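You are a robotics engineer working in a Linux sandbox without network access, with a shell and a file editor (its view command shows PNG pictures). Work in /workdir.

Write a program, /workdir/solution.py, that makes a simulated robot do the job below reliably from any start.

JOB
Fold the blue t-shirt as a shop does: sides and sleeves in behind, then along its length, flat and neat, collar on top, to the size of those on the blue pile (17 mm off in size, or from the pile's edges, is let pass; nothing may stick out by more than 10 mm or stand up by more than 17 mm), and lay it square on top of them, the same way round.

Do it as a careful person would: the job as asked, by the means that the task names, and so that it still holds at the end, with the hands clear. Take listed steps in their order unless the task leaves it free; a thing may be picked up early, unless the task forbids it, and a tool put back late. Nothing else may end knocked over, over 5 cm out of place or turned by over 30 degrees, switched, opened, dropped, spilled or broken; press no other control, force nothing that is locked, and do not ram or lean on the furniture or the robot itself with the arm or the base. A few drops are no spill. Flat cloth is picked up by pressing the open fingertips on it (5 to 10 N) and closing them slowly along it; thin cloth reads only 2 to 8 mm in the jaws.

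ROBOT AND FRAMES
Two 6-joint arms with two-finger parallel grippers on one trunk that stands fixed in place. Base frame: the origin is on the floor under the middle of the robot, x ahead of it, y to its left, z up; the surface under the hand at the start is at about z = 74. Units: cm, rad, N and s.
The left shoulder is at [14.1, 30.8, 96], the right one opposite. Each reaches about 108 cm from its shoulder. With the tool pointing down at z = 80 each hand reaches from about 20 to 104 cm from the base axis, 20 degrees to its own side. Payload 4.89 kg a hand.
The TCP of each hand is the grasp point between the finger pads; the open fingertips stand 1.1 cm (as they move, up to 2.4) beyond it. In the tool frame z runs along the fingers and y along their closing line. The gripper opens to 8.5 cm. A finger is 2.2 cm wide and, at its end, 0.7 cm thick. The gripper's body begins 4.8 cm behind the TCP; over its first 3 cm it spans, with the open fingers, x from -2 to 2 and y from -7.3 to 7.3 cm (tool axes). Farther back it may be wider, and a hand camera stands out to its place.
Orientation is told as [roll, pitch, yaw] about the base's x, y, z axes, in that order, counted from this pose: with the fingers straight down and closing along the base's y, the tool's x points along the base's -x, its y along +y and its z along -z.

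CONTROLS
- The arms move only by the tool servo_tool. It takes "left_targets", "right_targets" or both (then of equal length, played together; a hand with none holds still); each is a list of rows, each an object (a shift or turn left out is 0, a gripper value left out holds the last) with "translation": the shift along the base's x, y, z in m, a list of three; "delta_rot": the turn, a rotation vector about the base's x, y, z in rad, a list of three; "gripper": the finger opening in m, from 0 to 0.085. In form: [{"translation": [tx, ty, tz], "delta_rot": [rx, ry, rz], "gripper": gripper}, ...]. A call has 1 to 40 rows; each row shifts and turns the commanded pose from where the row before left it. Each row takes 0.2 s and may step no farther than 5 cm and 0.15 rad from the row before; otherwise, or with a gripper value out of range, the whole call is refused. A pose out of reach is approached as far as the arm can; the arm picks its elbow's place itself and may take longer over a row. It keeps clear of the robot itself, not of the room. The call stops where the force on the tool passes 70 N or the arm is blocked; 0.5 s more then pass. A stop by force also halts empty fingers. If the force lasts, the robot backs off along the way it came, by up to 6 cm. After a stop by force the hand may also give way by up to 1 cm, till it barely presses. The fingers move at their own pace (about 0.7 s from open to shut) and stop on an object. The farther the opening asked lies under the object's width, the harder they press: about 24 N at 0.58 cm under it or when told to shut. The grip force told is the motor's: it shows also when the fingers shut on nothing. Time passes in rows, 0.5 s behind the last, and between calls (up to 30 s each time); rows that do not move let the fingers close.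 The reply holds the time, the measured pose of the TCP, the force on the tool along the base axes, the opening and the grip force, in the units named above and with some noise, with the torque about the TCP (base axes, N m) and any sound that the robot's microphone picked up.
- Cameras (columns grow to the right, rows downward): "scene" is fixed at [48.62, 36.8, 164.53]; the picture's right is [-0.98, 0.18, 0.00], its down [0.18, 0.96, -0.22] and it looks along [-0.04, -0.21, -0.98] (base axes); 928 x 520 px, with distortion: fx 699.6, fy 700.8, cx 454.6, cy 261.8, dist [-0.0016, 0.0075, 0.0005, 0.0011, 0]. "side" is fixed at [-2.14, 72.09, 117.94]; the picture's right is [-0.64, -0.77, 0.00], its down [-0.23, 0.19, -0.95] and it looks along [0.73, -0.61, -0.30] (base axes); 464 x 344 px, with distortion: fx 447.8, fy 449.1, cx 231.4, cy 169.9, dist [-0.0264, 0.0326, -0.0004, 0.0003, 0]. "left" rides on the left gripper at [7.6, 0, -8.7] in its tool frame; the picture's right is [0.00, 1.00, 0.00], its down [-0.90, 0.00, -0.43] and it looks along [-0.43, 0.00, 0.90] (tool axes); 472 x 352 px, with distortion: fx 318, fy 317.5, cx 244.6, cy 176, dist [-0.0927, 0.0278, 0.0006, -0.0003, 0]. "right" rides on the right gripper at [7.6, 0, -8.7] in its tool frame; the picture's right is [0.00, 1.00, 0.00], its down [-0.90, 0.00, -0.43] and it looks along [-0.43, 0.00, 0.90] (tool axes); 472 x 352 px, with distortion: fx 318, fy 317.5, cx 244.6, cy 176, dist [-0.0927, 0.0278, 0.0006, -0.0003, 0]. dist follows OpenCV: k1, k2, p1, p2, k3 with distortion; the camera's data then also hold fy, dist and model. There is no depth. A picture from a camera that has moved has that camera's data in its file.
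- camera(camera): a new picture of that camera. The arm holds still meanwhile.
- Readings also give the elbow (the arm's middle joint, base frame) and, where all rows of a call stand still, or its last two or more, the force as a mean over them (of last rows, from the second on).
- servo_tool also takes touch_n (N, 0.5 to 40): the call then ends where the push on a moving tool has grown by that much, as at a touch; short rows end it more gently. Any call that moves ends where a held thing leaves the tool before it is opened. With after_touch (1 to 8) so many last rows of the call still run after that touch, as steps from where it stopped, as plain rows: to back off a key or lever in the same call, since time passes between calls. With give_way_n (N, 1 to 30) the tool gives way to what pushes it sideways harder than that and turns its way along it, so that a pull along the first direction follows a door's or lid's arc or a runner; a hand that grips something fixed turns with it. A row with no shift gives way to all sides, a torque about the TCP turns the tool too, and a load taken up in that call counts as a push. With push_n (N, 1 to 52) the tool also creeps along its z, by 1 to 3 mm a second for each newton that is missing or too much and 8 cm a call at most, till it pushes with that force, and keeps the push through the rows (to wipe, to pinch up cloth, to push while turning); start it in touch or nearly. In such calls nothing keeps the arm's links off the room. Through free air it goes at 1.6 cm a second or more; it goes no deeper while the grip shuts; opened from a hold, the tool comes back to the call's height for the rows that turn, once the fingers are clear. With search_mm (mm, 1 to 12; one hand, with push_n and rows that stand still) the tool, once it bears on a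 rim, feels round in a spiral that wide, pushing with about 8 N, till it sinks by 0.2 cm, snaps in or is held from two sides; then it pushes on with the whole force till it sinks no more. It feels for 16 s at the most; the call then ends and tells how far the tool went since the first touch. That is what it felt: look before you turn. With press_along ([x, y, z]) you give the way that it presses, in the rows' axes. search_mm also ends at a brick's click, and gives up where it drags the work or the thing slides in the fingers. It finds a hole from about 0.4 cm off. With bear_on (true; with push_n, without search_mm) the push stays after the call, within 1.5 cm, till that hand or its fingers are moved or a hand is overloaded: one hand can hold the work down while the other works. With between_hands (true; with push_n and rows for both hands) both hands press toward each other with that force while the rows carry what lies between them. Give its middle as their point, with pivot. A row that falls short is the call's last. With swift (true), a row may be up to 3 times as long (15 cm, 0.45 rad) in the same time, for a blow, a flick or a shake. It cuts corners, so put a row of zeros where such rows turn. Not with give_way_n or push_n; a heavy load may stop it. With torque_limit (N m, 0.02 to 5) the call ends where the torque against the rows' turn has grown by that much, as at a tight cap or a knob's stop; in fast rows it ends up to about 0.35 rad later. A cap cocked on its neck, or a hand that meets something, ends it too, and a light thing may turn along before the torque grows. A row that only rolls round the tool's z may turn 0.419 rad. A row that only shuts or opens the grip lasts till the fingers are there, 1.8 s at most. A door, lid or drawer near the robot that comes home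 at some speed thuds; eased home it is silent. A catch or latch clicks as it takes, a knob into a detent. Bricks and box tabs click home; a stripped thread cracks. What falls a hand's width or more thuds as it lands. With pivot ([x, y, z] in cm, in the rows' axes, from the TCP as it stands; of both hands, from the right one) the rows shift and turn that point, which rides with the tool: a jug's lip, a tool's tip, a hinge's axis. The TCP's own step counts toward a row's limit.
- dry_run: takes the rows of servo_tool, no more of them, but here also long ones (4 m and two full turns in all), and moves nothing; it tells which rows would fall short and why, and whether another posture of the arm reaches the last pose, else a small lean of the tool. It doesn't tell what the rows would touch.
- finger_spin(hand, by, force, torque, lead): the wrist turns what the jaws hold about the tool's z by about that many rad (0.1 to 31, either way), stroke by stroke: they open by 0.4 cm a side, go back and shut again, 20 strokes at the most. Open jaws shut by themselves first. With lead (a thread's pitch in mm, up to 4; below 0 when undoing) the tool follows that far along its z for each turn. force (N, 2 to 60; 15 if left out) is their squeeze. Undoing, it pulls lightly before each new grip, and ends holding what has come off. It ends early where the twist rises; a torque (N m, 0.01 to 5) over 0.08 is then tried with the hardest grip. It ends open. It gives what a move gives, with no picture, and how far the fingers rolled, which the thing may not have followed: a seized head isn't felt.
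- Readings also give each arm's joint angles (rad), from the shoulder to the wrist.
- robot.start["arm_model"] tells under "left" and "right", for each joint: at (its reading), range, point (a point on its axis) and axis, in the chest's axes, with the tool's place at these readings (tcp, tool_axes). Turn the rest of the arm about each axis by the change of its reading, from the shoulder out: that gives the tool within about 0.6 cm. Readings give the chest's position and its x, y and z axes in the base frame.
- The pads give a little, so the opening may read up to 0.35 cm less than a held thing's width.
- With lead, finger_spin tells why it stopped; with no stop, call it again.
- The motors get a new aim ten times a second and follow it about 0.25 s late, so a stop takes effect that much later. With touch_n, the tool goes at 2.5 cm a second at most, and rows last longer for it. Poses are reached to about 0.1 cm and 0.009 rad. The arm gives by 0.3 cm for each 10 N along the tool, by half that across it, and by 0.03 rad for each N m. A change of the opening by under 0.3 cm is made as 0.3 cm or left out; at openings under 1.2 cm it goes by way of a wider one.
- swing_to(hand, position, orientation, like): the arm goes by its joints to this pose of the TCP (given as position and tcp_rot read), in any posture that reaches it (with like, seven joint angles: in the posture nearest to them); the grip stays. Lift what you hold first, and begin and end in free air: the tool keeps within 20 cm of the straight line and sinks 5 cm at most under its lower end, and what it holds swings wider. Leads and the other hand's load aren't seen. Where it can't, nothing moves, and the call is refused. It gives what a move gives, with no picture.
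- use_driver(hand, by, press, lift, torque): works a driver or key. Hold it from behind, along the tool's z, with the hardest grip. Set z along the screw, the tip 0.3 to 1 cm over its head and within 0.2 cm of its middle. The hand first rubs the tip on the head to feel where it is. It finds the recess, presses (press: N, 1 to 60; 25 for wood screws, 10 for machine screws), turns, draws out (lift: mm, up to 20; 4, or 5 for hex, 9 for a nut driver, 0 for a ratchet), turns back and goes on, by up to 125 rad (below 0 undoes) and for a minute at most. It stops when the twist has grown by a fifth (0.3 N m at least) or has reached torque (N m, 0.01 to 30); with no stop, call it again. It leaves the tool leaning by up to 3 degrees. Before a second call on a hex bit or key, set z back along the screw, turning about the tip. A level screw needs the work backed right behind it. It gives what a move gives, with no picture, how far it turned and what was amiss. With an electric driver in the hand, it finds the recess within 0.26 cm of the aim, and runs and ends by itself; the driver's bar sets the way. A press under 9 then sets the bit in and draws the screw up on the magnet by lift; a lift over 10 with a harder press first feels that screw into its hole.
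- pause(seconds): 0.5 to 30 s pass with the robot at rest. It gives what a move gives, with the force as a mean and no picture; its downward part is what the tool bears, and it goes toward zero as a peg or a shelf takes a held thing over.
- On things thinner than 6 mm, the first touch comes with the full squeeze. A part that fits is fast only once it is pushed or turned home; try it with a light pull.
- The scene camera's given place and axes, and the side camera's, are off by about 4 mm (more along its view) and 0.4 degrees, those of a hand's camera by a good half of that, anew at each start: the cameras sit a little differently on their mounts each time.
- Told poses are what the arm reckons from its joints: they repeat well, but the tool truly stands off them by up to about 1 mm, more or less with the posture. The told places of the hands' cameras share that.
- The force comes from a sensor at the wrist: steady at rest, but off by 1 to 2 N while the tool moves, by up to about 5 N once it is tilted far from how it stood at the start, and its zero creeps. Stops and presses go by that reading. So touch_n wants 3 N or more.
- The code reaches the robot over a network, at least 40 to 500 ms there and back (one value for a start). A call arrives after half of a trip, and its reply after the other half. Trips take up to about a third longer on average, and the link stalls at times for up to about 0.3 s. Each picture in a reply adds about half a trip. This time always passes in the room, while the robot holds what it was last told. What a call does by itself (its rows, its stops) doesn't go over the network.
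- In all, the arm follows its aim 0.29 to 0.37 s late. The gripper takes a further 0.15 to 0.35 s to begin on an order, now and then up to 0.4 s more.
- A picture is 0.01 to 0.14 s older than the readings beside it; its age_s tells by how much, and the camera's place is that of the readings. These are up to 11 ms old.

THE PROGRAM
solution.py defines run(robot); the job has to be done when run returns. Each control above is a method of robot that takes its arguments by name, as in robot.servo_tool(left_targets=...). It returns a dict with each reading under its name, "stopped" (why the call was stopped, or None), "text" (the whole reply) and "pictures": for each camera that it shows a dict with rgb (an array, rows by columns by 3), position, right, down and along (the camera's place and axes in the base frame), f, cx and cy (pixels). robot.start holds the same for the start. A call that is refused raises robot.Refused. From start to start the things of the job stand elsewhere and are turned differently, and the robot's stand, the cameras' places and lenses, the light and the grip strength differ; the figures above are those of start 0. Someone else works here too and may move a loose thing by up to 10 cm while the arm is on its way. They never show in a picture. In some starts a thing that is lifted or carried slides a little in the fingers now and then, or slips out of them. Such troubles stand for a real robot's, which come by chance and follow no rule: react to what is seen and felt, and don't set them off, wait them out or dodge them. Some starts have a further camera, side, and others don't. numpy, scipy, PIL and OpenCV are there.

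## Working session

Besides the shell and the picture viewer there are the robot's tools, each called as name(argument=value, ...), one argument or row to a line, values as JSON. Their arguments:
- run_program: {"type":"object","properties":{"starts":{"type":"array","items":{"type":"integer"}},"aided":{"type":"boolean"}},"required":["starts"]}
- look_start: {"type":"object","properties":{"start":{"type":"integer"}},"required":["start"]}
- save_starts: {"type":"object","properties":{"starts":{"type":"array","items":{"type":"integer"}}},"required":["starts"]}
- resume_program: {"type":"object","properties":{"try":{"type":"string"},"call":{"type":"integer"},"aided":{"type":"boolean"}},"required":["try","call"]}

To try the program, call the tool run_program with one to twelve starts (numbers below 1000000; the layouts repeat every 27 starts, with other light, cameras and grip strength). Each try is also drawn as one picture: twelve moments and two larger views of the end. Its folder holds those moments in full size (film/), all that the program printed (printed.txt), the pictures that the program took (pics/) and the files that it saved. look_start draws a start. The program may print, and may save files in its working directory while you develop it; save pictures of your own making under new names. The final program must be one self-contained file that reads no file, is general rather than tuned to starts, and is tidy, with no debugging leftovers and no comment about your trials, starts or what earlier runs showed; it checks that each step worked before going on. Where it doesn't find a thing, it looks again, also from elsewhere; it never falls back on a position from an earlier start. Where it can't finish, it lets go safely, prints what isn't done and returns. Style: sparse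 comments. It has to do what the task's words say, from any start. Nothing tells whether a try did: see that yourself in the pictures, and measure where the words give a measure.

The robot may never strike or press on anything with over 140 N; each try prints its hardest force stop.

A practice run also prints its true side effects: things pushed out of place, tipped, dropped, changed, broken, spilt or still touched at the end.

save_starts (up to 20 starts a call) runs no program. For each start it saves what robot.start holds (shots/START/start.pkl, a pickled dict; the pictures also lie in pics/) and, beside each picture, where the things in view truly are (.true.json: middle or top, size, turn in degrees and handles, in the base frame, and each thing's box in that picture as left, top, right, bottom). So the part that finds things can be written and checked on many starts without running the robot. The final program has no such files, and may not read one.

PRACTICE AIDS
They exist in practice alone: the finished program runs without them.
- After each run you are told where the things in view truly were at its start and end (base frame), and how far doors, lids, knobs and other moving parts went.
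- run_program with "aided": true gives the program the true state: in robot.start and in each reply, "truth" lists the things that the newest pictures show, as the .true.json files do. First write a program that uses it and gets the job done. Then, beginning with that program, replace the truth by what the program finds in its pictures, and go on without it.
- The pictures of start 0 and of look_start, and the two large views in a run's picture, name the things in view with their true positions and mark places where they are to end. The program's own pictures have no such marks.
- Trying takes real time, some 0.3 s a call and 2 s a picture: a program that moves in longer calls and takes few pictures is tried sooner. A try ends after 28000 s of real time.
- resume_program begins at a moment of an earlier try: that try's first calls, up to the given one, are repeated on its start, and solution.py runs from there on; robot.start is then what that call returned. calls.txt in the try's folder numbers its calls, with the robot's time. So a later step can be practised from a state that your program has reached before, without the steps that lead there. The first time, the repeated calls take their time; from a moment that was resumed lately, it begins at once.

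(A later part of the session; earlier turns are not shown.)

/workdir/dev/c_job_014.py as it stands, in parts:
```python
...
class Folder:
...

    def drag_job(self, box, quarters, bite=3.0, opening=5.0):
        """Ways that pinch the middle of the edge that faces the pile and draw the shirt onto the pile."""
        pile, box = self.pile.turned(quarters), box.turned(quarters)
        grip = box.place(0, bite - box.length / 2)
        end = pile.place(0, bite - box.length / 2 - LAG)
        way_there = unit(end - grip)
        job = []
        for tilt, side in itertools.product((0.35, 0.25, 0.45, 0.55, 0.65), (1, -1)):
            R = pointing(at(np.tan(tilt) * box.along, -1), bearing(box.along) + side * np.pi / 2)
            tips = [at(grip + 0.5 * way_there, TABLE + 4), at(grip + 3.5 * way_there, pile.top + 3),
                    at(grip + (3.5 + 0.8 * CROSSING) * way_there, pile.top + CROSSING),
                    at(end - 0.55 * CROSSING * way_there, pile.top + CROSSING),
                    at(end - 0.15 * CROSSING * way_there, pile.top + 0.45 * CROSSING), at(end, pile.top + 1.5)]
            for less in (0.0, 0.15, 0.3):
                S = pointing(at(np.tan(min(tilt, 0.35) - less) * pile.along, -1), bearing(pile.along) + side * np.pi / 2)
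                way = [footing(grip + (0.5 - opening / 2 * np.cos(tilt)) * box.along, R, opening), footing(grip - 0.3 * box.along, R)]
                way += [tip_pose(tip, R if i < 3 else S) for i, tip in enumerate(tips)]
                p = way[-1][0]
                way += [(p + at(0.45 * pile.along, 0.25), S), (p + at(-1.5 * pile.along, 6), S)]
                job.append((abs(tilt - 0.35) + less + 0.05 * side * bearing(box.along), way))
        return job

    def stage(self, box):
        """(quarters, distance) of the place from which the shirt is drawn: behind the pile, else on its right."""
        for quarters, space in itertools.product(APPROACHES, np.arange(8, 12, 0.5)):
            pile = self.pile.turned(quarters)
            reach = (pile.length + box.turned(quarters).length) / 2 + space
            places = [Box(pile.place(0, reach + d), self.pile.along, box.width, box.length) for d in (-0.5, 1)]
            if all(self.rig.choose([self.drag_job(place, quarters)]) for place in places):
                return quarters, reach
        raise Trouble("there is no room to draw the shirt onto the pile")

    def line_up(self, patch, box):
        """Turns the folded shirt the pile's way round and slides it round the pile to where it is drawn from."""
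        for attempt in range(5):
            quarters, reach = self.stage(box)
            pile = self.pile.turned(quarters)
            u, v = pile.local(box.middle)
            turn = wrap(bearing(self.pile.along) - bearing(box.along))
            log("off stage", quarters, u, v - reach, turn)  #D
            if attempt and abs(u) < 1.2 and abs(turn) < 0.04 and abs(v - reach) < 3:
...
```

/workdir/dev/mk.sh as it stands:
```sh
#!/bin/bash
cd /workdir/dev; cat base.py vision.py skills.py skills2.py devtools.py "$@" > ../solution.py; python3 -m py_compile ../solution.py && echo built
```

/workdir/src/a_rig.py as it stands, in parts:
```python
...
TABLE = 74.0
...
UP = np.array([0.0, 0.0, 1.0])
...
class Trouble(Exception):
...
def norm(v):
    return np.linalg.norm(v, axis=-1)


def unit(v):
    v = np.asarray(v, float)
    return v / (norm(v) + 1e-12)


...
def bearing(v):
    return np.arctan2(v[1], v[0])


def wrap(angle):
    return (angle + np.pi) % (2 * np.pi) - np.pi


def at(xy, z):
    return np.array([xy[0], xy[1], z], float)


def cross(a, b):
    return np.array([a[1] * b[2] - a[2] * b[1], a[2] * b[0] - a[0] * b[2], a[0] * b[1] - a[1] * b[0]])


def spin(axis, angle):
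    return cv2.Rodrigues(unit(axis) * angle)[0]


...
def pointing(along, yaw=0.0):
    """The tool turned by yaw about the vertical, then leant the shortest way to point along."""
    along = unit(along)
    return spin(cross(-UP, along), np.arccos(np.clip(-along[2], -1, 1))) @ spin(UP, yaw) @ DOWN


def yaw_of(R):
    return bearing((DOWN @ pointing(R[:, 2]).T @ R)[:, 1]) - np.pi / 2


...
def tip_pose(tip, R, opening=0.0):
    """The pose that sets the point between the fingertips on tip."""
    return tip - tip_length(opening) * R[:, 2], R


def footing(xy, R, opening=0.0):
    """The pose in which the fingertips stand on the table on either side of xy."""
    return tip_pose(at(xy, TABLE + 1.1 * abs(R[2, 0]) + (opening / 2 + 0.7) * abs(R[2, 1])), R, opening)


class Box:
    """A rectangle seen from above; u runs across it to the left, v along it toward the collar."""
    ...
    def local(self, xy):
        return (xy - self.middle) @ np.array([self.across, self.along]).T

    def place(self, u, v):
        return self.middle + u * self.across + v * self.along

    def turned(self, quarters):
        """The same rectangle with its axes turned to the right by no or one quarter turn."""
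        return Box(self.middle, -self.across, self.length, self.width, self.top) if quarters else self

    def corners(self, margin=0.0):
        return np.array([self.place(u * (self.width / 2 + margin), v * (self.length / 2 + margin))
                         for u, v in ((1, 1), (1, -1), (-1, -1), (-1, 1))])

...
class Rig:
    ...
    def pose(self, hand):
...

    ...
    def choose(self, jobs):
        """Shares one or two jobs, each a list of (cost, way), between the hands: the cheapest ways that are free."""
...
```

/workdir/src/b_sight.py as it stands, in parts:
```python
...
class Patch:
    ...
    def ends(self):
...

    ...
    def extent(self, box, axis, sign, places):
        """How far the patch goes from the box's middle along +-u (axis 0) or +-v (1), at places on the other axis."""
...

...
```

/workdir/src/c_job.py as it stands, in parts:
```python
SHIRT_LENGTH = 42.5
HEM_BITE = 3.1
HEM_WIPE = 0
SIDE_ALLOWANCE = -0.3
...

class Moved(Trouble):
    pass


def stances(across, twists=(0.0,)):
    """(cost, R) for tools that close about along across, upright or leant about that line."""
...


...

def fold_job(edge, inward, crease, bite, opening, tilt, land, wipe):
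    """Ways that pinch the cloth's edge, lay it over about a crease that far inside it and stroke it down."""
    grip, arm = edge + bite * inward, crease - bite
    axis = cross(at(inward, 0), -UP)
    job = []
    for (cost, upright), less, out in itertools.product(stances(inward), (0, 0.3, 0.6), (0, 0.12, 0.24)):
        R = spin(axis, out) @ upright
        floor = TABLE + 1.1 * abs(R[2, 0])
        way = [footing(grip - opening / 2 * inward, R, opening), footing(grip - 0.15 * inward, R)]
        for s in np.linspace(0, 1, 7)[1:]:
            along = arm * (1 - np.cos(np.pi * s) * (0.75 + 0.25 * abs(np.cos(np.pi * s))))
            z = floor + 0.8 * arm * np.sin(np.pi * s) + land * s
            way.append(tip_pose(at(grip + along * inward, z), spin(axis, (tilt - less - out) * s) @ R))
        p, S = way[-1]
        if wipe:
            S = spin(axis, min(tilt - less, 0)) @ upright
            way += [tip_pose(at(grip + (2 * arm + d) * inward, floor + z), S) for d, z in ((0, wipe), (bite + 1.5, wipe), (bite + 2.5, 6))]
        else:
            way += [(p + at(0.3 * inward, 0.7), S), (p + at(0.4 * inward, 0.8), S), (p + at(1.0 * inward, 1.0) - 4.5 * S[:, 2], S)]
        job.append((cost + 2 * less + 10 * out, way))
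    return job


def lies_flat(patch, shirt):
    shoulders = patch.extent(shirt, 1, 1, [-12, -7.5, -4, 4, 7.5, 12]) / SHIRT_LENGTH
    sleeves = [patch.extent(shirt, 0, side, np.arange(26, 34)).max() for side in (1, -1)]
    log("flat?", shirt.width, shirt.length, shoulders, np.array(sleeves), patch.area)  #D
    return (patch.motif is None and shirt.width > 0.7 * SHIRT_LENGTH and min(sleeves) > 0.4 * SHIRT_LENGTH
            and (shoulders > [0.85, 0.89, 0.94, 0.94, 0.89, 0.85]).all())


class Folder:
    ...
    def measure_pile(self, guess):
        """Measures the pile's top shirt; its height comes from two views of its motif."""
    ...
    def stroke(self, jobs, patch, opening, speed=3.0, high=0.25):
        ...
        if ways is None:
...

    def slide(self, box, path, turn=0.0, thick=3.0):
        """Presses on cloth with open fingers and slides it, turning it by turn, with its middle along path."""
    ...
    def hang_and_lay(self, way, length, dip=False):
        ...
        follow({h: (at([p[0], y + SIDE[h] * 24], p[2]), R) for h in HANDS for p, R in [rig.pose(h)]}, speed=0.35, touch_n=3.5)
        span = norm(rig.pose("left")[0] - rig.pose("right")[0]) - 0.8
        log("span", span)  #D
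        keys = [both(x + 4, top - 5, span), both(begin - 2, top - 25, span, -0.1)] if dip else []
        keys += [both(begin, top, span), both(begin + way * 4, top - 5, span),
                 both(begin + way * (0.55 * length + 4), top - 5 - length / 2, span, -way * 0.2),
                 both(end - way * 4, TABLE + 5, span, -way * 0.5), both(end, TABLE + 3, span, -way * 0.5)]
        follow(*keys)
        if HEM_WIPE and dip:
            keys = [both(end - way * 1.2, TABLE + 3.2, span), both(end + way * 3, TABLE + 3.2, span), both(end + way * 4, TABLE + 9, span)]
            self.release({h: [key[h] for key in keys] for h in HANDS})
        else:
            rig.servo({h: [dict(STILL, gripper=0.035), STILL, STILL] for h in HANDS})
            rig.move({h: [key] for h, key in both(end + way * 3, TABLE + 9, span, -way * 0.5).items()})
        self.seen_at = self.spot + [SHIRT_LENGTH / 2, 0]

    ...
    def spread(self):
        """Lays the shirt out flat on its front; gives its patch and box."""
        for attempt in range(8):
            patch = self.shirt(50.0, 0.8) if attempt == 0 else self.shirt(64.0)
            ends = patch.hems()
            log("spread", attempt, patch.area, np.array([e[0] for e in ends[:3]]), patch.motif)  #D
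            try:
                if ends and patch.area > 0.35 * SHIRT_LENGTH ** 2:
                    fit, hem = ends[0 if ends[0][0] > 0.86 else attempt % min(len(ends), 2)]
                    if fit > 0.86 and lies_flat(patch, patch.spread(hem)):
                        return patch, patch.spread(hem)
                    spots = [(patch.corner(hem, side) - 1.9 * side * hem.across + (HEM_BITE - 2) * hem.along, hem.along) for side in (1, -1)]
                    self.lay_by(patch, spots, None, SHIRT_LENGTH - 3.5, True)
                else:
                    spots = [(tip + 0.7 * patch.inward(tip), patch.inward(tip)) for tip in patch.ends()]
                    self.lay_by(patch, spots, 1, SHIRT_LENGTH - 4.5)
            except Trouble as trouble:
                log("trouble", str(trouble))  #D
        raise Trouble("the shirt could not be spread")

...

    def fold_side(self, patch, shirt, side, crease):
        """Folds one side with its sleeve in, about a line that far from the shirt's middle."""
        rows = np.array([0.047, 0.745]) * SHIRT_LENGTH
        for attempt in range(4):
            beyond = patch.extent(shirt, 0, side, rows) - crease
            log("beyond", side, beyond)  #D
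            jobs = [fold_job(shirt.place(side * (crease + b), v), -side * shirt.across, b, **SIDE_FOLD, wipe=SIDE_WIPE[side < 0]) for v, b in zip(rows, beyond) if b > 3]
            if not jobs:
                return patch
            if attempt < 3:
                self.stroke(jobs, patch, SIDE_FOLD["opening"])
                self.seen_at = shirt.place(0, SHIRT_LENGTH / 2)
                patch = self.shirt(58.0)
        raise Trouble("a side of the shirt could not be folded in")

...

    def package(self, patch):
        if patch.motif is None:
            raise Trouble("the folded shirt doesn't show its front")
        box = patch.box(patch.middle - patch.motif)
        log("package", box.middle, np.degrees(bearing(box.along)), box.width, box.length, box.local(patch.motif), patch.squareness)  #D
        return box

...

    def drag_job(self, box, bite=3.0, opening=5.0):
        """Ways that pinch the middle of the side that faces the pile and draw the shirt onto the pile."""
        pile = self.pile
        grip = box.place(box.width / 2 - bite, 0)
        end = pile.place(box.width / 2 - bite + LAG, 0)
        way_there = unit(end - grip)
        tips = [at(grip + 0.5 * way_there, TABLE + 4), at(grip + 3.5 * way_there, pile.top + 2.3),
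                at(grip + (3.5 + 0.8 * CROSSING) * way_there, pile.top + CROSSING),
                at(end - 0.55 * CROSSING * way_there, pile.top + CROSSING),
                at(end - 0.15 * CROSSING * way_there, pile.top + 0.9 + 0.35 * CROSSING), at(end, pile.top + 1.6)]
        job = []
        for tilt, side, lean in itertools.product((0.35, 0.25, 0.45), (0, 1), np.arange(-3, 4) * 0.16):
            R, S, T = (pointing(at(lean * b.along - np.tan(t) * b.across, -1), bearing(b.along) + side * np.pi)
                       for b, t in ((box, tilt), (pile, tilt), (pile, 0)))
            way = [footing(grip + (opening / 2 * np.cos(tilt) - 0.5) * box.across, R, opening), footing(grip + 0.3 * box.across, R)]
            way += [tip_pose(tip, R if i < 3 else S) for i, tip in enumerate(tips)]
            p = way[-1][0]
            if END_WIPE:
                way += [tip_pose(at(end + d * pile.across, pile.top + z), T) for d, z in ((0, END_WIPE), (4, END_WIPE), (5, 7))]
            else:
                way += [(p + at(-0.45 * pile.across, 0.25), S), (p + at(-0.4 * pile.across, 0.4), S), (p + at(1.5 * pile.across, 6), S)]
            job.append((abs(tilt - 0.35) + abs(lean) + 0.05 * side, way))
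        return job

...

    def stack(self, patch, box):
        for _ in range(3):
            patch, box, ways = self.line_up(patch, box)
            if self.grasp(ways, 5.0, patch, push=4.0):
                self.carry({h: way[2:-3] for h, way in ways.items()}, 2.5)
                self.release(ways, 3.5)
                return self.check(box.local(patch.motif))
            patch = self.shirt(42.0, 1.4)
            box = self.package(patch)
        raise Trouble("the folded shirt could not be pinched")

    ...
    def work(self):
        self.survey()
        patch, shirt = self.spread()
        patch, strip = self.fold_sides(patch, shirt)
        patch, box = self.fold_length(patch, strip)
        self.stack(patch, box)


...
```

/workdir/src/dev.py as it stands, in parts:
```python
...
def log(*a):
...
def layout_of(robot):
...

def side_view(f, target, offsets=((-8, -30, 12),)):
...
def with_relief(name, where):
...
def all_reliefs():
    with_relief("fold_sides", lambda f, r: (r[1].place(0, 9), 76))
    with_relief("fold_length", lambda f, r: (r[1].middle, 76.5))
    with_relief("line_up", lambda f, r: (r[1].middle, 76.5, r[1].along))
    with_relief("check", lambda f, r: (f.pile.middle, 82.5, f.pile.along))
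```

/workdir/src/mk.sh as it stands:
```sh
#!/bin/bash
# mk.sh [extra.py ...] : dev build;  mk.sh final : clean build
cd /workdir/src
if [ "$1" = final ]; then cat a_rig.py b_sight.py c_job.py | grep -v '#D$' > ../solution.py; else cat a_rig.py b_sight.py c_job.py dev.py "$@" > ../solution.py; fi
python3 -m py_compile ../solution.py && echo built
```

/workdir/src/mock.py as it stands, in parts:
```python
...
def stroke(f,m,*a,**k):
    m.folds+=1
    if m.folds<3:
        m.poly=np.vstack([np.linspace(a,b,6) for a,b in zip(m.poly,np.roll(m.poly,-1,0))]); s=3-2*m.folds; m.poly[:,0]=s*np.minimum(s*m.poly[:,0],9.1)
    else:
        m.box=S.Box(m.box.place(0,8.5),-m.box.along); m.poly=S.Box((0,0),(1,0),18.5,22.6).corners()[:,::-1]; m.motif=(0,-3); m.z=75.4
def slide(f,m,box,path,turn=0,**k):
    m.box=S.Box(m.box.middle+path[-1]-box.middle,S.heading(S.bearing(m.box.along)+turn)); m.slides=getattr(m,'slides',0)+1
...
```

View /workdir/tmp/s1.png

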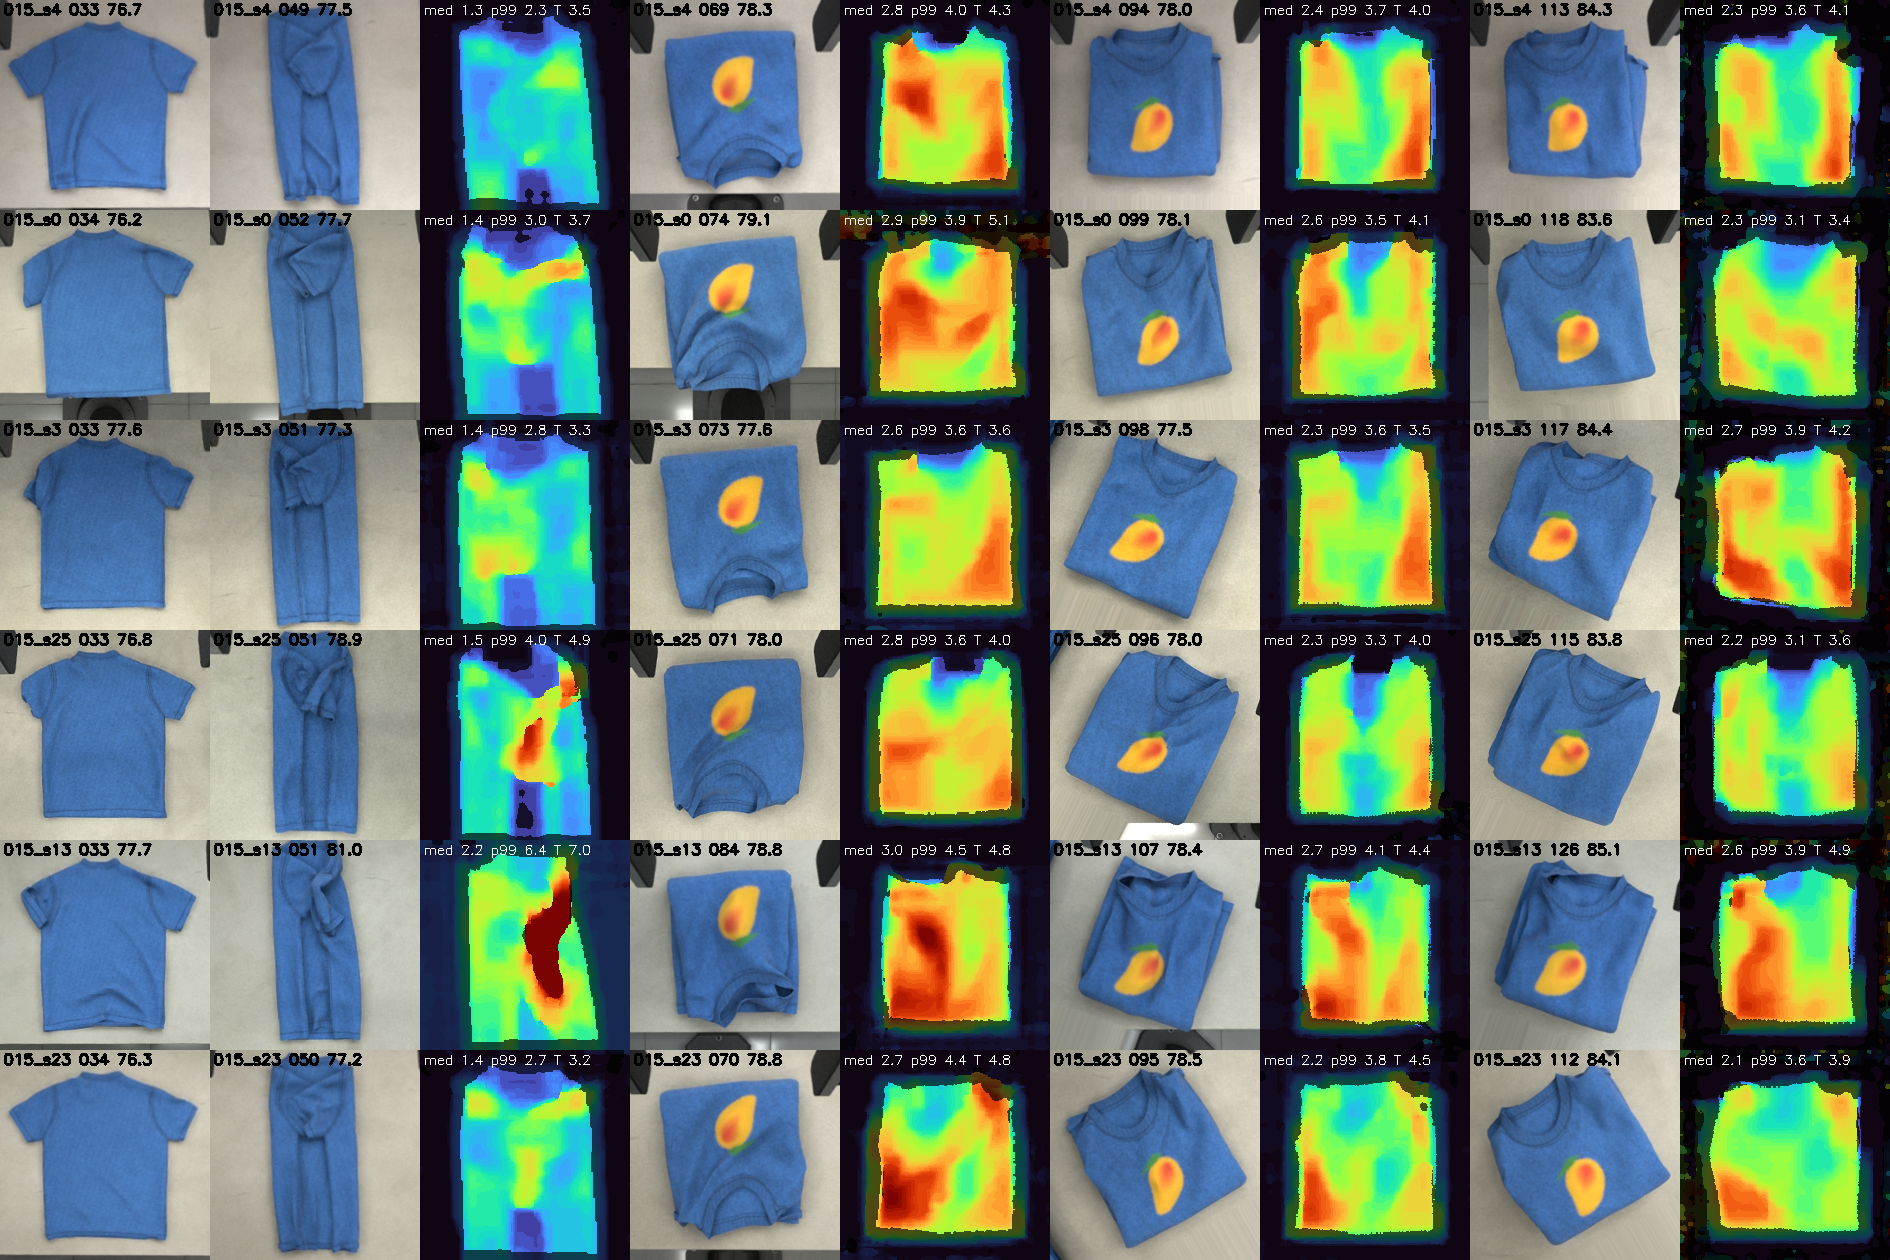

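View /workdir/runs/015_start25/film.png

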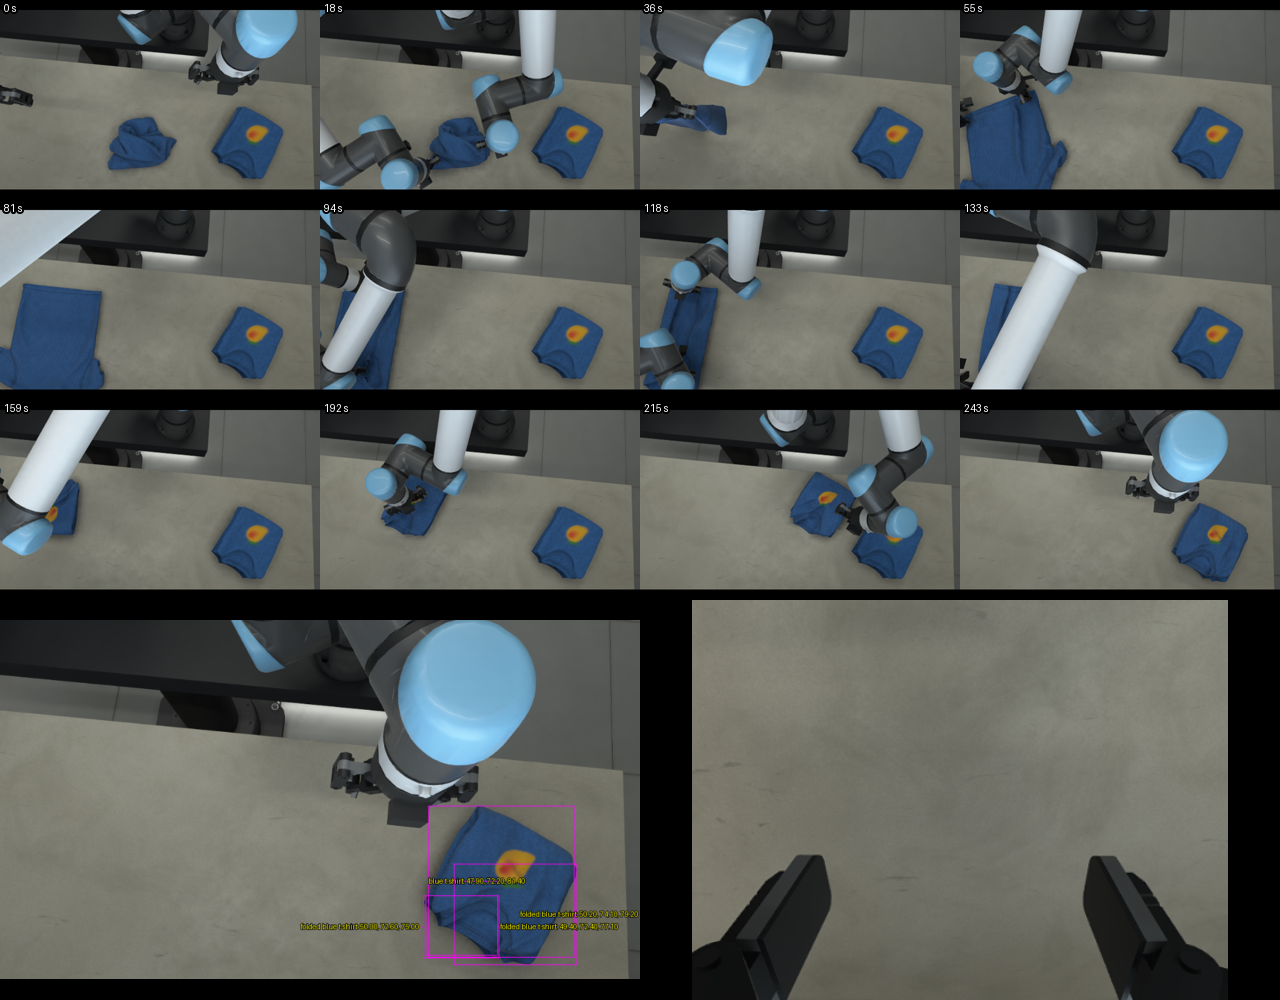

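```bash
cd /workdir; cp src/c_job.py dev/c_job_015.py; python3 - <<'E'
import re
p='/workdir/src/c_job.py'; s=open(p).read()
def rep(a,b,n=1):
    global s
    assert s.count(a)>=1,a
    s=s.replace(a,b) if n==0 else s.replace(a,b,n)
def between(a,b,new):
    global s
    i=s.index(a); j=s.index(b,i); s=s[:i]+new+s[j:]
between('HEM_BITE = 3.1','class Moved','''SIDE_ALLOWANCE = -0.5
TAPER = 1.0
LENGTH_ALLOWANCE = 1.4
SIDE_FOLD = dict(bite=1.8, opening=2.8, scoop=0.0)
SIDE_WIPE = (1.35, 1.9)
LENGTH_FOLD = dict(bite=3.5, opening=4.8, scoop=0.15, wipe=2.0)
TURN_OVER = dict(bite=3.2, opening=5.0, scoop=0.3, wipe=2.2)
MODE = "L2"
DRIFT = 0.35
UNWIND = (0.3, 0.3)
PRESS = 4.0
CROSSING = 6.5
LAG = 1.2
APPROACHES = (1,)


''')
between('def fold_job','def lies_flat','''def arc_over(arm, land):
    """(distance, height) along the way of a pinch that far from the crease."""
    s = np.linspace(0, 1, 7)[1:]
    cos = np.cos(np.pi * s)
    return np.column_stack([arm * (1 - cos * (0.75 + 0.25 * abs(cos))), 0.8 * arm * np.sin(np.pi * s) + land * s])


def arc_hanging(arm, land):
    s = np.array([0.1, 0.3, 0.5, 0.7, 0.9, 1])
    return np.column_stack([2 * arm * s, 0.88 * arm * (1 - abs(2 * s - 1)) + land * s + 1.5 * (s < 1)])


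def arc_clear(arm, end, land):
    """The same for a piece that is lifted clear and laid down the other way up, the pinch going as far as end."""
    hang = end - arm - 4
    return np.array([(0.25 * hang, 0.4 * arm), (0.7 * hang, 0.85 * arm), (hang, arm + 3), (hang + 3, arm + 1),
                     (hang + 3 + 0.55 * arm, 0.68 * arm), (hang + 3 + 0.9 * arm, 0.33 * arm), (end, land)])


def fold_job(edge, inward, drift, arc, bite, opening, scoop, wipe, outs=(0, 0.12, 0.24)):
    """Ways that pinch the cloth's edge, take it along the arc and stroke it down."""
    grip = edge + bite * inward
    axis = cross(at(inward, 0), -UP)
    job = []
    for (cost, upright), less, out in itertools.product(stances(inward), (0, 0.3, 0.6), outs):
        first, last = out - scoop, 0.5 - less
        R = spin(axis, first) @ upright
        floor = TABLE + 1.1 * abs(upright[2, 0])
        way = [footing(grip - (opening / 2 * np.cos(first) - 1.5 * scoop) * inward, R, opening), footing(grip - 0.15 * inward, R)]
        for s, (far, high) in zip(np.linspace(0, 1, len(arc) + 1)[1:], arc):
            tip = at(grip + far * inward + min(2 * s, 1) * drift, floor + high)
            way.append(tip_pose(tip, spin(axis, first + s * (last - first)) @ upright))
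        R = spin(axis, min(last, 0)) @ upright
        way += [tip_pose(at(tip[:2] + d * inward, floor + z), R) for d, z in ((0, wipe), (bite + 1.5, wipe), (bite + 2.5, 6))]
        job.append((cost + 2 * less + 10 * out, way))
    return job


''')
rep('''    return (patch.motif is None and shirt.width > 0.7 * SHIRT_LENGTH and min(sleeves) > 0.4 * SHIRT_LENGTH
''','''    return (patch.motif is None and shirt.along[0] > 0.9 and shirt.width > 0.7 * SHIRT_LENGTH and min(sleeves) > 0.4 * SHIRT_LENGTH
''')
rep('if HEM_WIPE and dip:','if dip:')
rep('''                    fit, hem = ends[0 if ends[0][0] > 0.86 else attempt % min(len(ends), 2)]
''','''                    fit, hem = ends[0]
''')
rep(' + (HEM_BITE - 2) * hem.along','')
between('    def fold_side(self','    def package','''    def half_width(self, v):
        return self.pile.width / 2 + SIDE_ALLOWANCE + TAPER * (v / SHIRT_LENGTH - 0.7)

    def fold_side(self, patch, shirt, side, extra):
        """Folds one side with its sleeve in."""
        rows = np.array([0.047, 0.745]) * SHIRT_LENGTH
        for attempt in range(4):
            creases = self.half_width(rows) + extra
            beyond = patch.extent(shirt, 0, side, rows) - creases
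            log("beyond", side, beyond)  #D
            inward = -side * shirt.across + TAPER / SHIRT_LENGTH * shirt.along
            jobs = [fold_job(shirt.place(side * (crease + b), v), inward, way * DRIFT * shirt.along,
                             arc_over(b - SIDE_FOLD["bite"], 1.3), **SIDE_FOLD, wipe=SIDE_WIPE[side < 0])
                    for v, crease, b, way in zip(rows, creases, beyond, (-1, 1)) if b > 3]
            if not jobs:
                return patch
            if attempt < 3:
                self.stroke(jobs, patch, SIDE_FOLD["opening"])
                self.seen_at = shirt.place(0, SHIRT_LENGTH / 2)
                patch = self.shirt(58.0)
        raise Trouble("a side of the shirt could not be folded in")

    def fold_sides(self, patch, shirt):
        patch = self.fold_side(patch, shirt, 1, 0.0)
        rows = np.linspace(0.07, 0.82, 30) * SHIRT_LENGTH
        slope, first = np.polyfit(rows, patch.extent(shirt, 0, 1, rows) - self.half_width(rows) + SIDE_ALLOWANCE + 0.2, 1)
        log("first crease", slope, first)  #D
        shirt = Box(shirt.place(first, 0), shirt.along + slope * shirt.across)
        patch = self.fold_side(patch, shirt, -1, -0.2)
        return patch, patch.box(shirt.along)

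    def end_jobs(self, patch, box, end, arc, grip, **options):
        """Jobs that pinch the two corners at one end of the box; arc gives their way from the pinch's place along it."""
        jobs = []
        for side in (1, -1):
            u = side * (min(patch.extent(box, 0, side, end * (box.length / 2 - 6)), box.width / 2) - 1.8)
            v = end * patch.extent(box, 1, end, u)
            jobs.append(fold_job(box.place(u, v), -end * box.along, side * DRIFT * box.across, arc(v - end * grip["bite"]), **grip, **options))
        return jobs

    def fold_length(self, patch, strip):
        """Folds the hem's half over the collar's."""
        end = -1 if MODE == "L2" else 1
        arc = arc_hanging if MODE == "L1h" else arc_over
        for _ in range(3):
            log("strip", strip.middle, np.degrees(bearing(strip.along)), strip.width, strip.length)  #D
            crease = strip.length / 2 - self.pile.length - LENGTH_ALLOWANCE
            jobs = self.end_jobs(patch, strip, end, lambda v: arc(abs(v - crease), 2.2), LENGTH_FOLD)
            self.stroke(jobs, patch, LENGTH_FOLD["opening"], speed=4.0, high=0.3)
            self.seen_at = strip.place(0, crease - end * self.pile.length / 2)
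            patch = self.shirt(42.0, 1.4)
            strip = patch.box(strip.along)
            if strip.length < 0.7 * SHIRT_LENGTH:
                log("halved", strip.middle, np.degrees(bearing(strip.along)), strip.width, strip.length)  #D
                return patch, strip
        raise Trouble("the shirt could not be folded along its length")

    def turn_over(self, patch, box):
        """Turns the folded shirt's front up."""
        for _ in range(4):
            if patch.motif is not None:
                return patch, self.package(patch)
            room = box.middle[0] - self.spot[0] - 4
            jobs = self.end_jobs(patch, box, 1, lambda v: arc_clear(v + box.length / 2, v + min(room, 21), 2.0), TURN_OVER, outs=(0, 0.1))
            if self.rig.choose(jobs):
                self.stroke(jobs, patch, TURN_OVER["opening"], speed=4.0, high=0.2)
                self.seen_at = box.place(0, -10)
            else:
                self.slide(box, [np.array([max(box.middle[0] - 10, self.spot[0] + 20), self.spot[1]])])
            patch = self.shirt(42.0, 1.4)
            box = patch.box(box.along)
        raise Trouble("the folded shirt could not be turned over")

''')
between('    def drag_job','    def stack','''    def drag_job(self, box, quarters, bite=3.0, opening=5.0):
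        """Ways that pinch the middle of the edge that faces the pile and draw the shirt onto the pile."""
        pile, box = self.pile.turned(quarters), box.turned(quarters)
        grip = box.place(0, bite - box.length / 2)
        end = pile.place(0, bite - box.length / 2 - LAG)
        way_there = unit(end - grip)
        tips = [at(grip + 0.5 * way_there, TABLE + 4), at(grip + 3.5 * way_there, pile.top + 2.3),
                at(grip + (3.5 + 0.8 * CROSSING) * way_there, pile.top + CROSSING),
                at(end - 0.55 * CROSSING * way_there, pile.top + CROSSING),
                at(end - 0.15 * CROSSING * way_there, pile.top + 0.9 + 0.35 * CROSSING), at(end, pile.top + 1.6)]
        job = []
        for tilt, side, lean in itertools.product((0.35, 0.25, 0.45, 0.55), (1, -1), np.arange(-3, 4) * 0.16):
            R, S = (pointing(at(lean * b.across + np.tan(t) * b.along, -1), bearing(b.along) + side * np.pi / 2)
                    for b, t in ((box, tilt), (pile, min(tilt, 0.35))))
            way = [footing(grip - (opening / 2 * np.cos(tilt) - 0.5) * box.along, R, opening), footing(grip - 0.3 * box.along, R)]
            way += [tip_pose(tip, R if i < 3 else S) for i, tip in enumerate(tips)]
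            p = way[-1][0]
            way += [(p + at(d * pile.along, z), S) for d, z in ((0.45, 0.25), (0.4, 0.4), (-1.5, 6))]
            job.append((abs(tilt - 0.35) + abs(lean) + 0.02 * abs(yaw_of(R)), way))
        return job

    def stage(self, box):
        """(quarters, distance) of the nearest place by the pile from which a hand can draw the shirt onto it."""
        for quarters, space in itertools.product(APPROACHES, np.arange(7, 14, 0.5)):
            pile = self.pile.turned(quarters)
            reach = (pile.length + box.turned(quarters).length) / 2 + space
            places = [Box(pile.place(0, reach + d), self.pile.along, box.width, box.length) for d in (-0.8, 0.8)]
            if all(self.rig.choose([self.drag_job(place, quarters)]) for place in places):
                return quarters, reach
        raise Trouble("there is no room to draw the shirt onto the pile")

    def line_up(self, patch, box):
        """Turns the folded shirt the pile's way round and slides it to where it is drawn from."""
        for attempt in range(5):
            quarters, reach = self.stage(box)
            pile = self.pile.turned(quarters)
            u, v = pile.local(box.middle)
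            turn = wrap(bearing(self.pile.along) - bearing(box.along))
            log("off stage", quarters, u, v - reach, turn, reach)  #D
            if attempt and abs(u) < 1.2 and abs(turn) < 0.05 and abs(v - reach) < 3:
                ways = self.rig.choose([self.drag_job(box, quarters)])
                if ways:
                    return patch, box, ways
            angle = np.arctan2(u, v)
            first = np.sign(angle) * max(abs(angle) - np.arccos(min(reach / np.hypot(u, v), 1)), 0)
            path = [pile.place(reach * np.sin(a), reach * np.cos(a)) for a in np.linspace(first, 0, 1 + int(abs(first) / 0.2 + 0.8))]
            way_there = path[0] - box.middle
            if abs(turn) > 0.6:
                path, way_there = [], unit(way_there) * np.clip(norm(way_there) - 5, 0, 16)
            self.slide(box, [*np.linspace(box.middle, box.middle + way_there, 6)[1:], *path[1:]], turn)
            if attempt == 0:
                self.measure_pile(pile.middle)
            patch = self.shirt(42.0, 1.4)
            box = self.package(patch)
        raise Trouble("the folded shirt could not be lined up with the pile")

''')
rep('''        patch, box = self.fold_length(patch, strip)
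''','''        patch, box = self.fold_length(patch, strip)
        patch, box = self.turn_over(patch, box)
''')
open(p,'w').write(s)

p='/workdir/src/dev.py'; s=open(p).read()
rep('''    with_relief("line_up"''','''    with_relief("turn_over", lambda f, r: (r[1].middle, 76.5))
    with_relief("line_up"''')
s+='''
_check = Folder.check
def _check2(f, *a):
    r = _check(f, *a)
    f.rig.tag = "side"
    pile = f.pile
    for u, v in ((-30, -4), (-22, 24), (-4, -28)):
        side_view(f, at(pile.middle, pile.top), offsets=[at(u * pile.across + v * pile.along, z) for z in (13, 17, 22)])
    f.rig.tag = None
    return r
Folder.check = _check2
'''
open(p,'w').write(s)

p='/workdir/src/mock.py'; s=open(p).read()
rep('''    else:
        m.box=S.Box(m.box.place(0,8.5)''','''    elif m.folds==3 and S.MODE=='L2':
        m.box=S.Box(m.box.place(0,31.5),m.box.along); m.poly=S.Box((0,0),(1,0),18.5,22.6).corners()[:,::-1]; m.z=75.4
    elif m.folds==4:
        m.box=S.Box(np.mean([m.pose[h][0][:2] for h in S.HANDS],0)+14*m.box.along,-m.box.along); m.motif=(0,-3)
    else:
        m.box=S.Box(m.box.place(0,8.5)''')
open(p,'w').write(s)
E
cat > src/v1.py <<'E'

_run = run
all_reliefs()
# mode, taper, length bite, length wipe, flip wipe, drift, approaches, crossing
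VARIANTS = {
    4:  ("L2", 1.0, 2.7, 2.0, 2.2, .35, (1,), 6.5),
    0:  ("L2", 1.0, 3.5, 2.4, 2.6, .35, (0, 1), 5.5),
    3:  ("L1", 1.0, 3.5, 2.0, 0, .35, (1,), 8),
    6:  ("L1h", 1.0, 3.5, 2.4, 0, .35, (0, 1), 7),
    9:  ("L2", 1.6, 2.7, 2.4, 3.0, .5, (1,), 8),
    13: ("L2", 1.0, 2.7, 2.0, 2.2, .2, (1,), 6.5),
    2:  ("L2", 1.6, 2.7, 2.4, 2.6, .35, (1,), 10),
    15: ("L2", 1.0, 2.2, 2.0, 1.8, .35, (0, 1), 7),
    11: ("L1h", 1.6, 3.5, 2.0, 0, .5, (1,), 6.5),
    8:  ("L1", 1.6, 4.2, 2.4, 0, .35, (0, 1), 5.5),
    25: ("L2", 0.5, 2.7, 2.4, 2.6, .5, (0, 1), 8.5),
    23: ("L1h", 1.0, 4.2, 2.8, 0, .35, (1,), 9)}
def run(robot):
    n = layout_of(robot)
    G = globals()
    var = VARIANTS.get(n, VARIANTS[0])
    G["MODE"], G["TAPER"], LENGTH_FOLD["bite"], LENGTH_FOLD["wipe"], TURN_OVER["wipe"], G["DRIFT"], G["APPROACHES"], G["CROSSING"] = var
    LENGTH_FOLD["opening"] = min(LENGTH_FOLD["bite"] + 1.3, 5.2)
    log("layout", n, var)
    _run(robot)
    print(n, var, round(time.time() - _T0))
E
src/mk.sh v1.py; (python3 src/mock.py 4 0 3 6 9 13 2 15 11 8 25 23 1 5 > tmp/m1.txt 2>&1 &  python3 src/mock.py 7 10 12 14 16 17 18 19 20 21 22 24 26 > tmp/m2.txt 2>&1; wait); cut -c1-400 tmp/m1.txt tmp/m2.txt; for n in $(seq 0 26); do echo $n $(grep "off stage" tmp/mock/$n/log.txt | tail -1); done
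```

```text
built
4 ('L2', 1.0, 2.7, 2.0, 2.2, 0.35, (1,), 6.5) 5
4 t=244 calls 142 cpu 5 clear 2.5 slides 2
0 ('L2', 1.0, 3.5, 2.4, 2.6, 0.35, (0, 1), 5.5) 11
0 t=257 calls 142 cpu 6 clear 2.5 slides 2
3 ('L1', 1.0, 3.5, 2.0, 0, 0.35, (1,), 8) 16
3 t=234 calls 140 cpu 5 clear 2.7 slides 2
6 ('L1h', 1.0, 3.5, 2.4, 0, 0.35, (0, 1), 7) 21
6 t=249 calls 146 cpu 5 clear -4.7 slides 2 ('', 133, 32, -0.4, [('l', [42.0, 88.0, 112.0], [-0.0, 0.0, -1.0], ''), ('r', [43.0, 29.0, 94.0], [0.57, -0.1, -0.81], '')]) ('', 135, 0, -3.5, [('l', [43.0, 85.0, 111.0], [-0.02, 0.01, -1.0], ''), ('r', [43.0, 33.0, 93.0], [0.6, -0.1, -0.79], '')])
9 ('L2', 1.6, 2.7, 2.4, 3.0, 0.5, (1,), 8) 27
9 t=264 calls 150 cpu 6 clear 2.4 slides 3
13 ('L2', 1.0, 2.7, 2.0, 2.2, 0.2, (1,), 6.5) 33
13 t=262 calls 156 cpu 6 clear 2.7 slides 3
2 ('L2', 1.6, 2.7, 2.4, 2.6, 0.35, (1,), 10) 40
2 t=254 calls 147 cpu 7 clear 1.7 slides 3
15 ('L2', 1.0, 2.2, 2.0, 1.8, 0.35, (0, 1), 7) 47
15 t=266 calls 148 cpu 7 clear -2.0 slides 3 ('', 127, 19, -0.7, [('l', [42.0, 68.0, 112.0], [-0.0, 0.0, -1.0], ''), ('r', [32.0, 23.0, 84.0], [0.34, -0.04, -0.94], '')]) ('release', 128, 0, -0.7, [('l', [42.0, 68.0, 112.0], [-0.0, 0.0, -1.0], ''), ('r', [32.0, 23.0, 84.0], [0.34, -0.04, -0.94], '')]) ('', 135, 17, -0.8, [('l', [42.0, 69.0, 112.0], [-0.0, 0.0, -1.0], ''), ('r', [25.0, 21.0, 91.0],
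11 ('L1h', 1.6, 3.5, 2.0, 0, 0.5, (1,), 6.5) 52
11 t=235 calls 138 cpu 6 clear 3.4 slides 2
8 ('L1', 1.6, 4.2, 2.4, 0, 0.35, (0, 1), 5.5) 58
8 t=242 calls 136 cpu 6 clear 2.9 slides 2
25 ('L2', 0.5, 2.7, 2.4, 2.6, 0.5, (0, 1), 8.5) 65
25 t=255 calls 142 cpu 7 clear 2.1 slides 2
23 ('L1h', 1.0, 4.2, 2.8, 0, 0.35, (1,), 9) 71
23 t=228 calls 136 cpu 6 clear 2.5 slides 2
1 ('L2', 1.0, 3.5, 2.4, 2.6, 0.35, (0, 1), 5.5) 78
1 t=252 calls 138 cpu 7 clear 1.1 slides 2
5 ('L2', 1.0, 3.5, 2.4, 2.6, 0.35, (0, 1), 5.5) 85
5 t=260 calls 145 cpu 7 clear 2.7 slides 2
7 ('L2', 1.0, 3.5, 2.4, 2.6, 0.35, (0, 1), 5.5) 5
7 t=260 calls 144 cpu 5 clear 2.5 slides 2
10 ('L2', 1.0, 3.5, 2.4, 2.6, 0.35, (0, 1), 5.5) 11
10 t=260 calls 145 cpu 6 clear 2.5 slides 2
12 ('L2', 1.0, 3.5, 2.4, 2.6, 0.35, (0, 1), 5.5) 17
12 t=255 calls 144 cpu 6 clear 2.5 slides 2
14 ('L2', 1.0, 3.5, 2.4, 2.6, 0.35, (0, 1), 5.5) 23
14 t=263 calls 146 cpu 6 clear 2.5 slides 3
16 ('L2', 1.0, 3.5, 2.4, 2.6, 0.35, (0, 1), 5.5) 28
16 t=263 calls 146 cpu 5 clear 2.5 slides 3
17 ('L2', 1.0, 3.5, 2.4, 2.6, 0.35, (0, 1), 5.5) 34
17 t=256 calls 144 cpu 6 clear -0.9 slides 2 ('', 131, 19, -0.9, [('l', [42.0, 77.0, 112.0], [-0.0, 0.0, -1.0], ''), ('r', [42.0, 32.0, 91.0], [0.62, 0.16, -0.77], '')])
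18 ('L2', 1.0, 3.5, 2.4, 2.6, 0.35, (0, 1), 5.5) 40
18 t=259 calls 145 cpu 6 clear 2.5 slides 2
19 ('L2', 1.0, 3.5, 2.4, 2.6, 0.35, (0, 1), 5.5) 46
19 t=251 calls 140 cpu 5 clear 2.7 slides 2
20 ('L2', 1.0, 3.5, 2.4, 2.6, 0.35, (0, 1), 5.5) 52
20 t=257 calls 142 cpu 6 clear 2.6 slides 2
21 ('L2', 1.0, 3.5, 2.4, 2.6, 0.35, (0, 1), 5.5) 58
21 t=254 calls 144 cpu 7 clear 2.4 slides 2
22 ('L2', 1.0, 3.5, 2.4, 2.6, 0.35, (0, 1), 5.5) 65
22 t=254 calls 142 cpu 7 clear 2.5 slides 2
24 ('L2', 1.0, 3.5, 2.4, 2.6, 0.35, (0, 1), 5.5) 73
24 t=261 calls 145 cpu 7 clear 2.6 slides 2 ('hang_and_lay', 32, 15, -100.0, [('r', [89.0, -14.0, 118.0], [0.3, 0.1, -0.95], 'reach')])
26 ('L2', 1.0, 3.5, 2.4, 2.6, 0.35, (0, 1), 5.5) 80
26 t=249 calls 138 cpu 7 clear 2.2 slides 2
0 [ 10] off stage 0 -0.01 -0.02 -0.0 31.81
1 [ 77] off stage 0 -0.0 -0.01 -0.01 31.88
2 [ 39] off stage 1 0.01 -0.02 0.0 27.82
3 [ 15] off stage 1 -0.02 0.01 -0.0 27.81
4 [ 5] off stage 1 0.0 0.0 -0.0 27.72
5 [ 84] off stage 0 0.0 -0.0 -0.0 31.84
6 [ 20] off stage 0 -0.01 -0.02 0.0 31.87
7 [ 5] off stage 0 0.0 -0.02 0.0 31.91
8 [ 57] off stage 0 0.0 0.1 0.0 31.7
9 [ 26] off stage 1 -0.01 0.0 0.0 27.77
10 [ 11] off stage 0 0.01 0.0 -0.01 31.84
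11 [ 51] off stage 1 -0.03 -0.01 -0.0 27.81
12 [ 17] off stage 0 0.01 0.0 -0.0 31.84
13 [ 32] off stage 1 0.03 -0.02 -0.0 27.8
14 [ 22] off stage 0 -0.01 -0.01 -0.0 31.82
15 [ 46] off stage 0 0.01 -0.02 -0.0 31.81
16 [ 28] off stage 0 0.01 0.01 0.0 31.88
17 [ 33] off stage 0 -0.0 -0.01 0.0 31.79
18 [ 40] off stage 0 0.01 0.0 -0.0 31.88
19 [ 45] off stage 0 0.02 0.04 -0.01 31.76
20 [ 51] off stage 0 0.01 -0.01 -0.0 31.8
21 [ 57] off stage 0 0.0 0.02 -0.0 31.89
22 [ 64] off stage 0 0.02 0.0 0.0 31.92
23 [ 70] off stage 1 0.01 -0.01 0.0 27.82
24 [ 72] off stage 0 -0.0 -0.02 0.0 31.85
25 [ 64] off stage 0 -0.01 -0.0 0.0 31.82
26 [ 79] off stage 0 0.0 -0.0 -0.0 31.85
```

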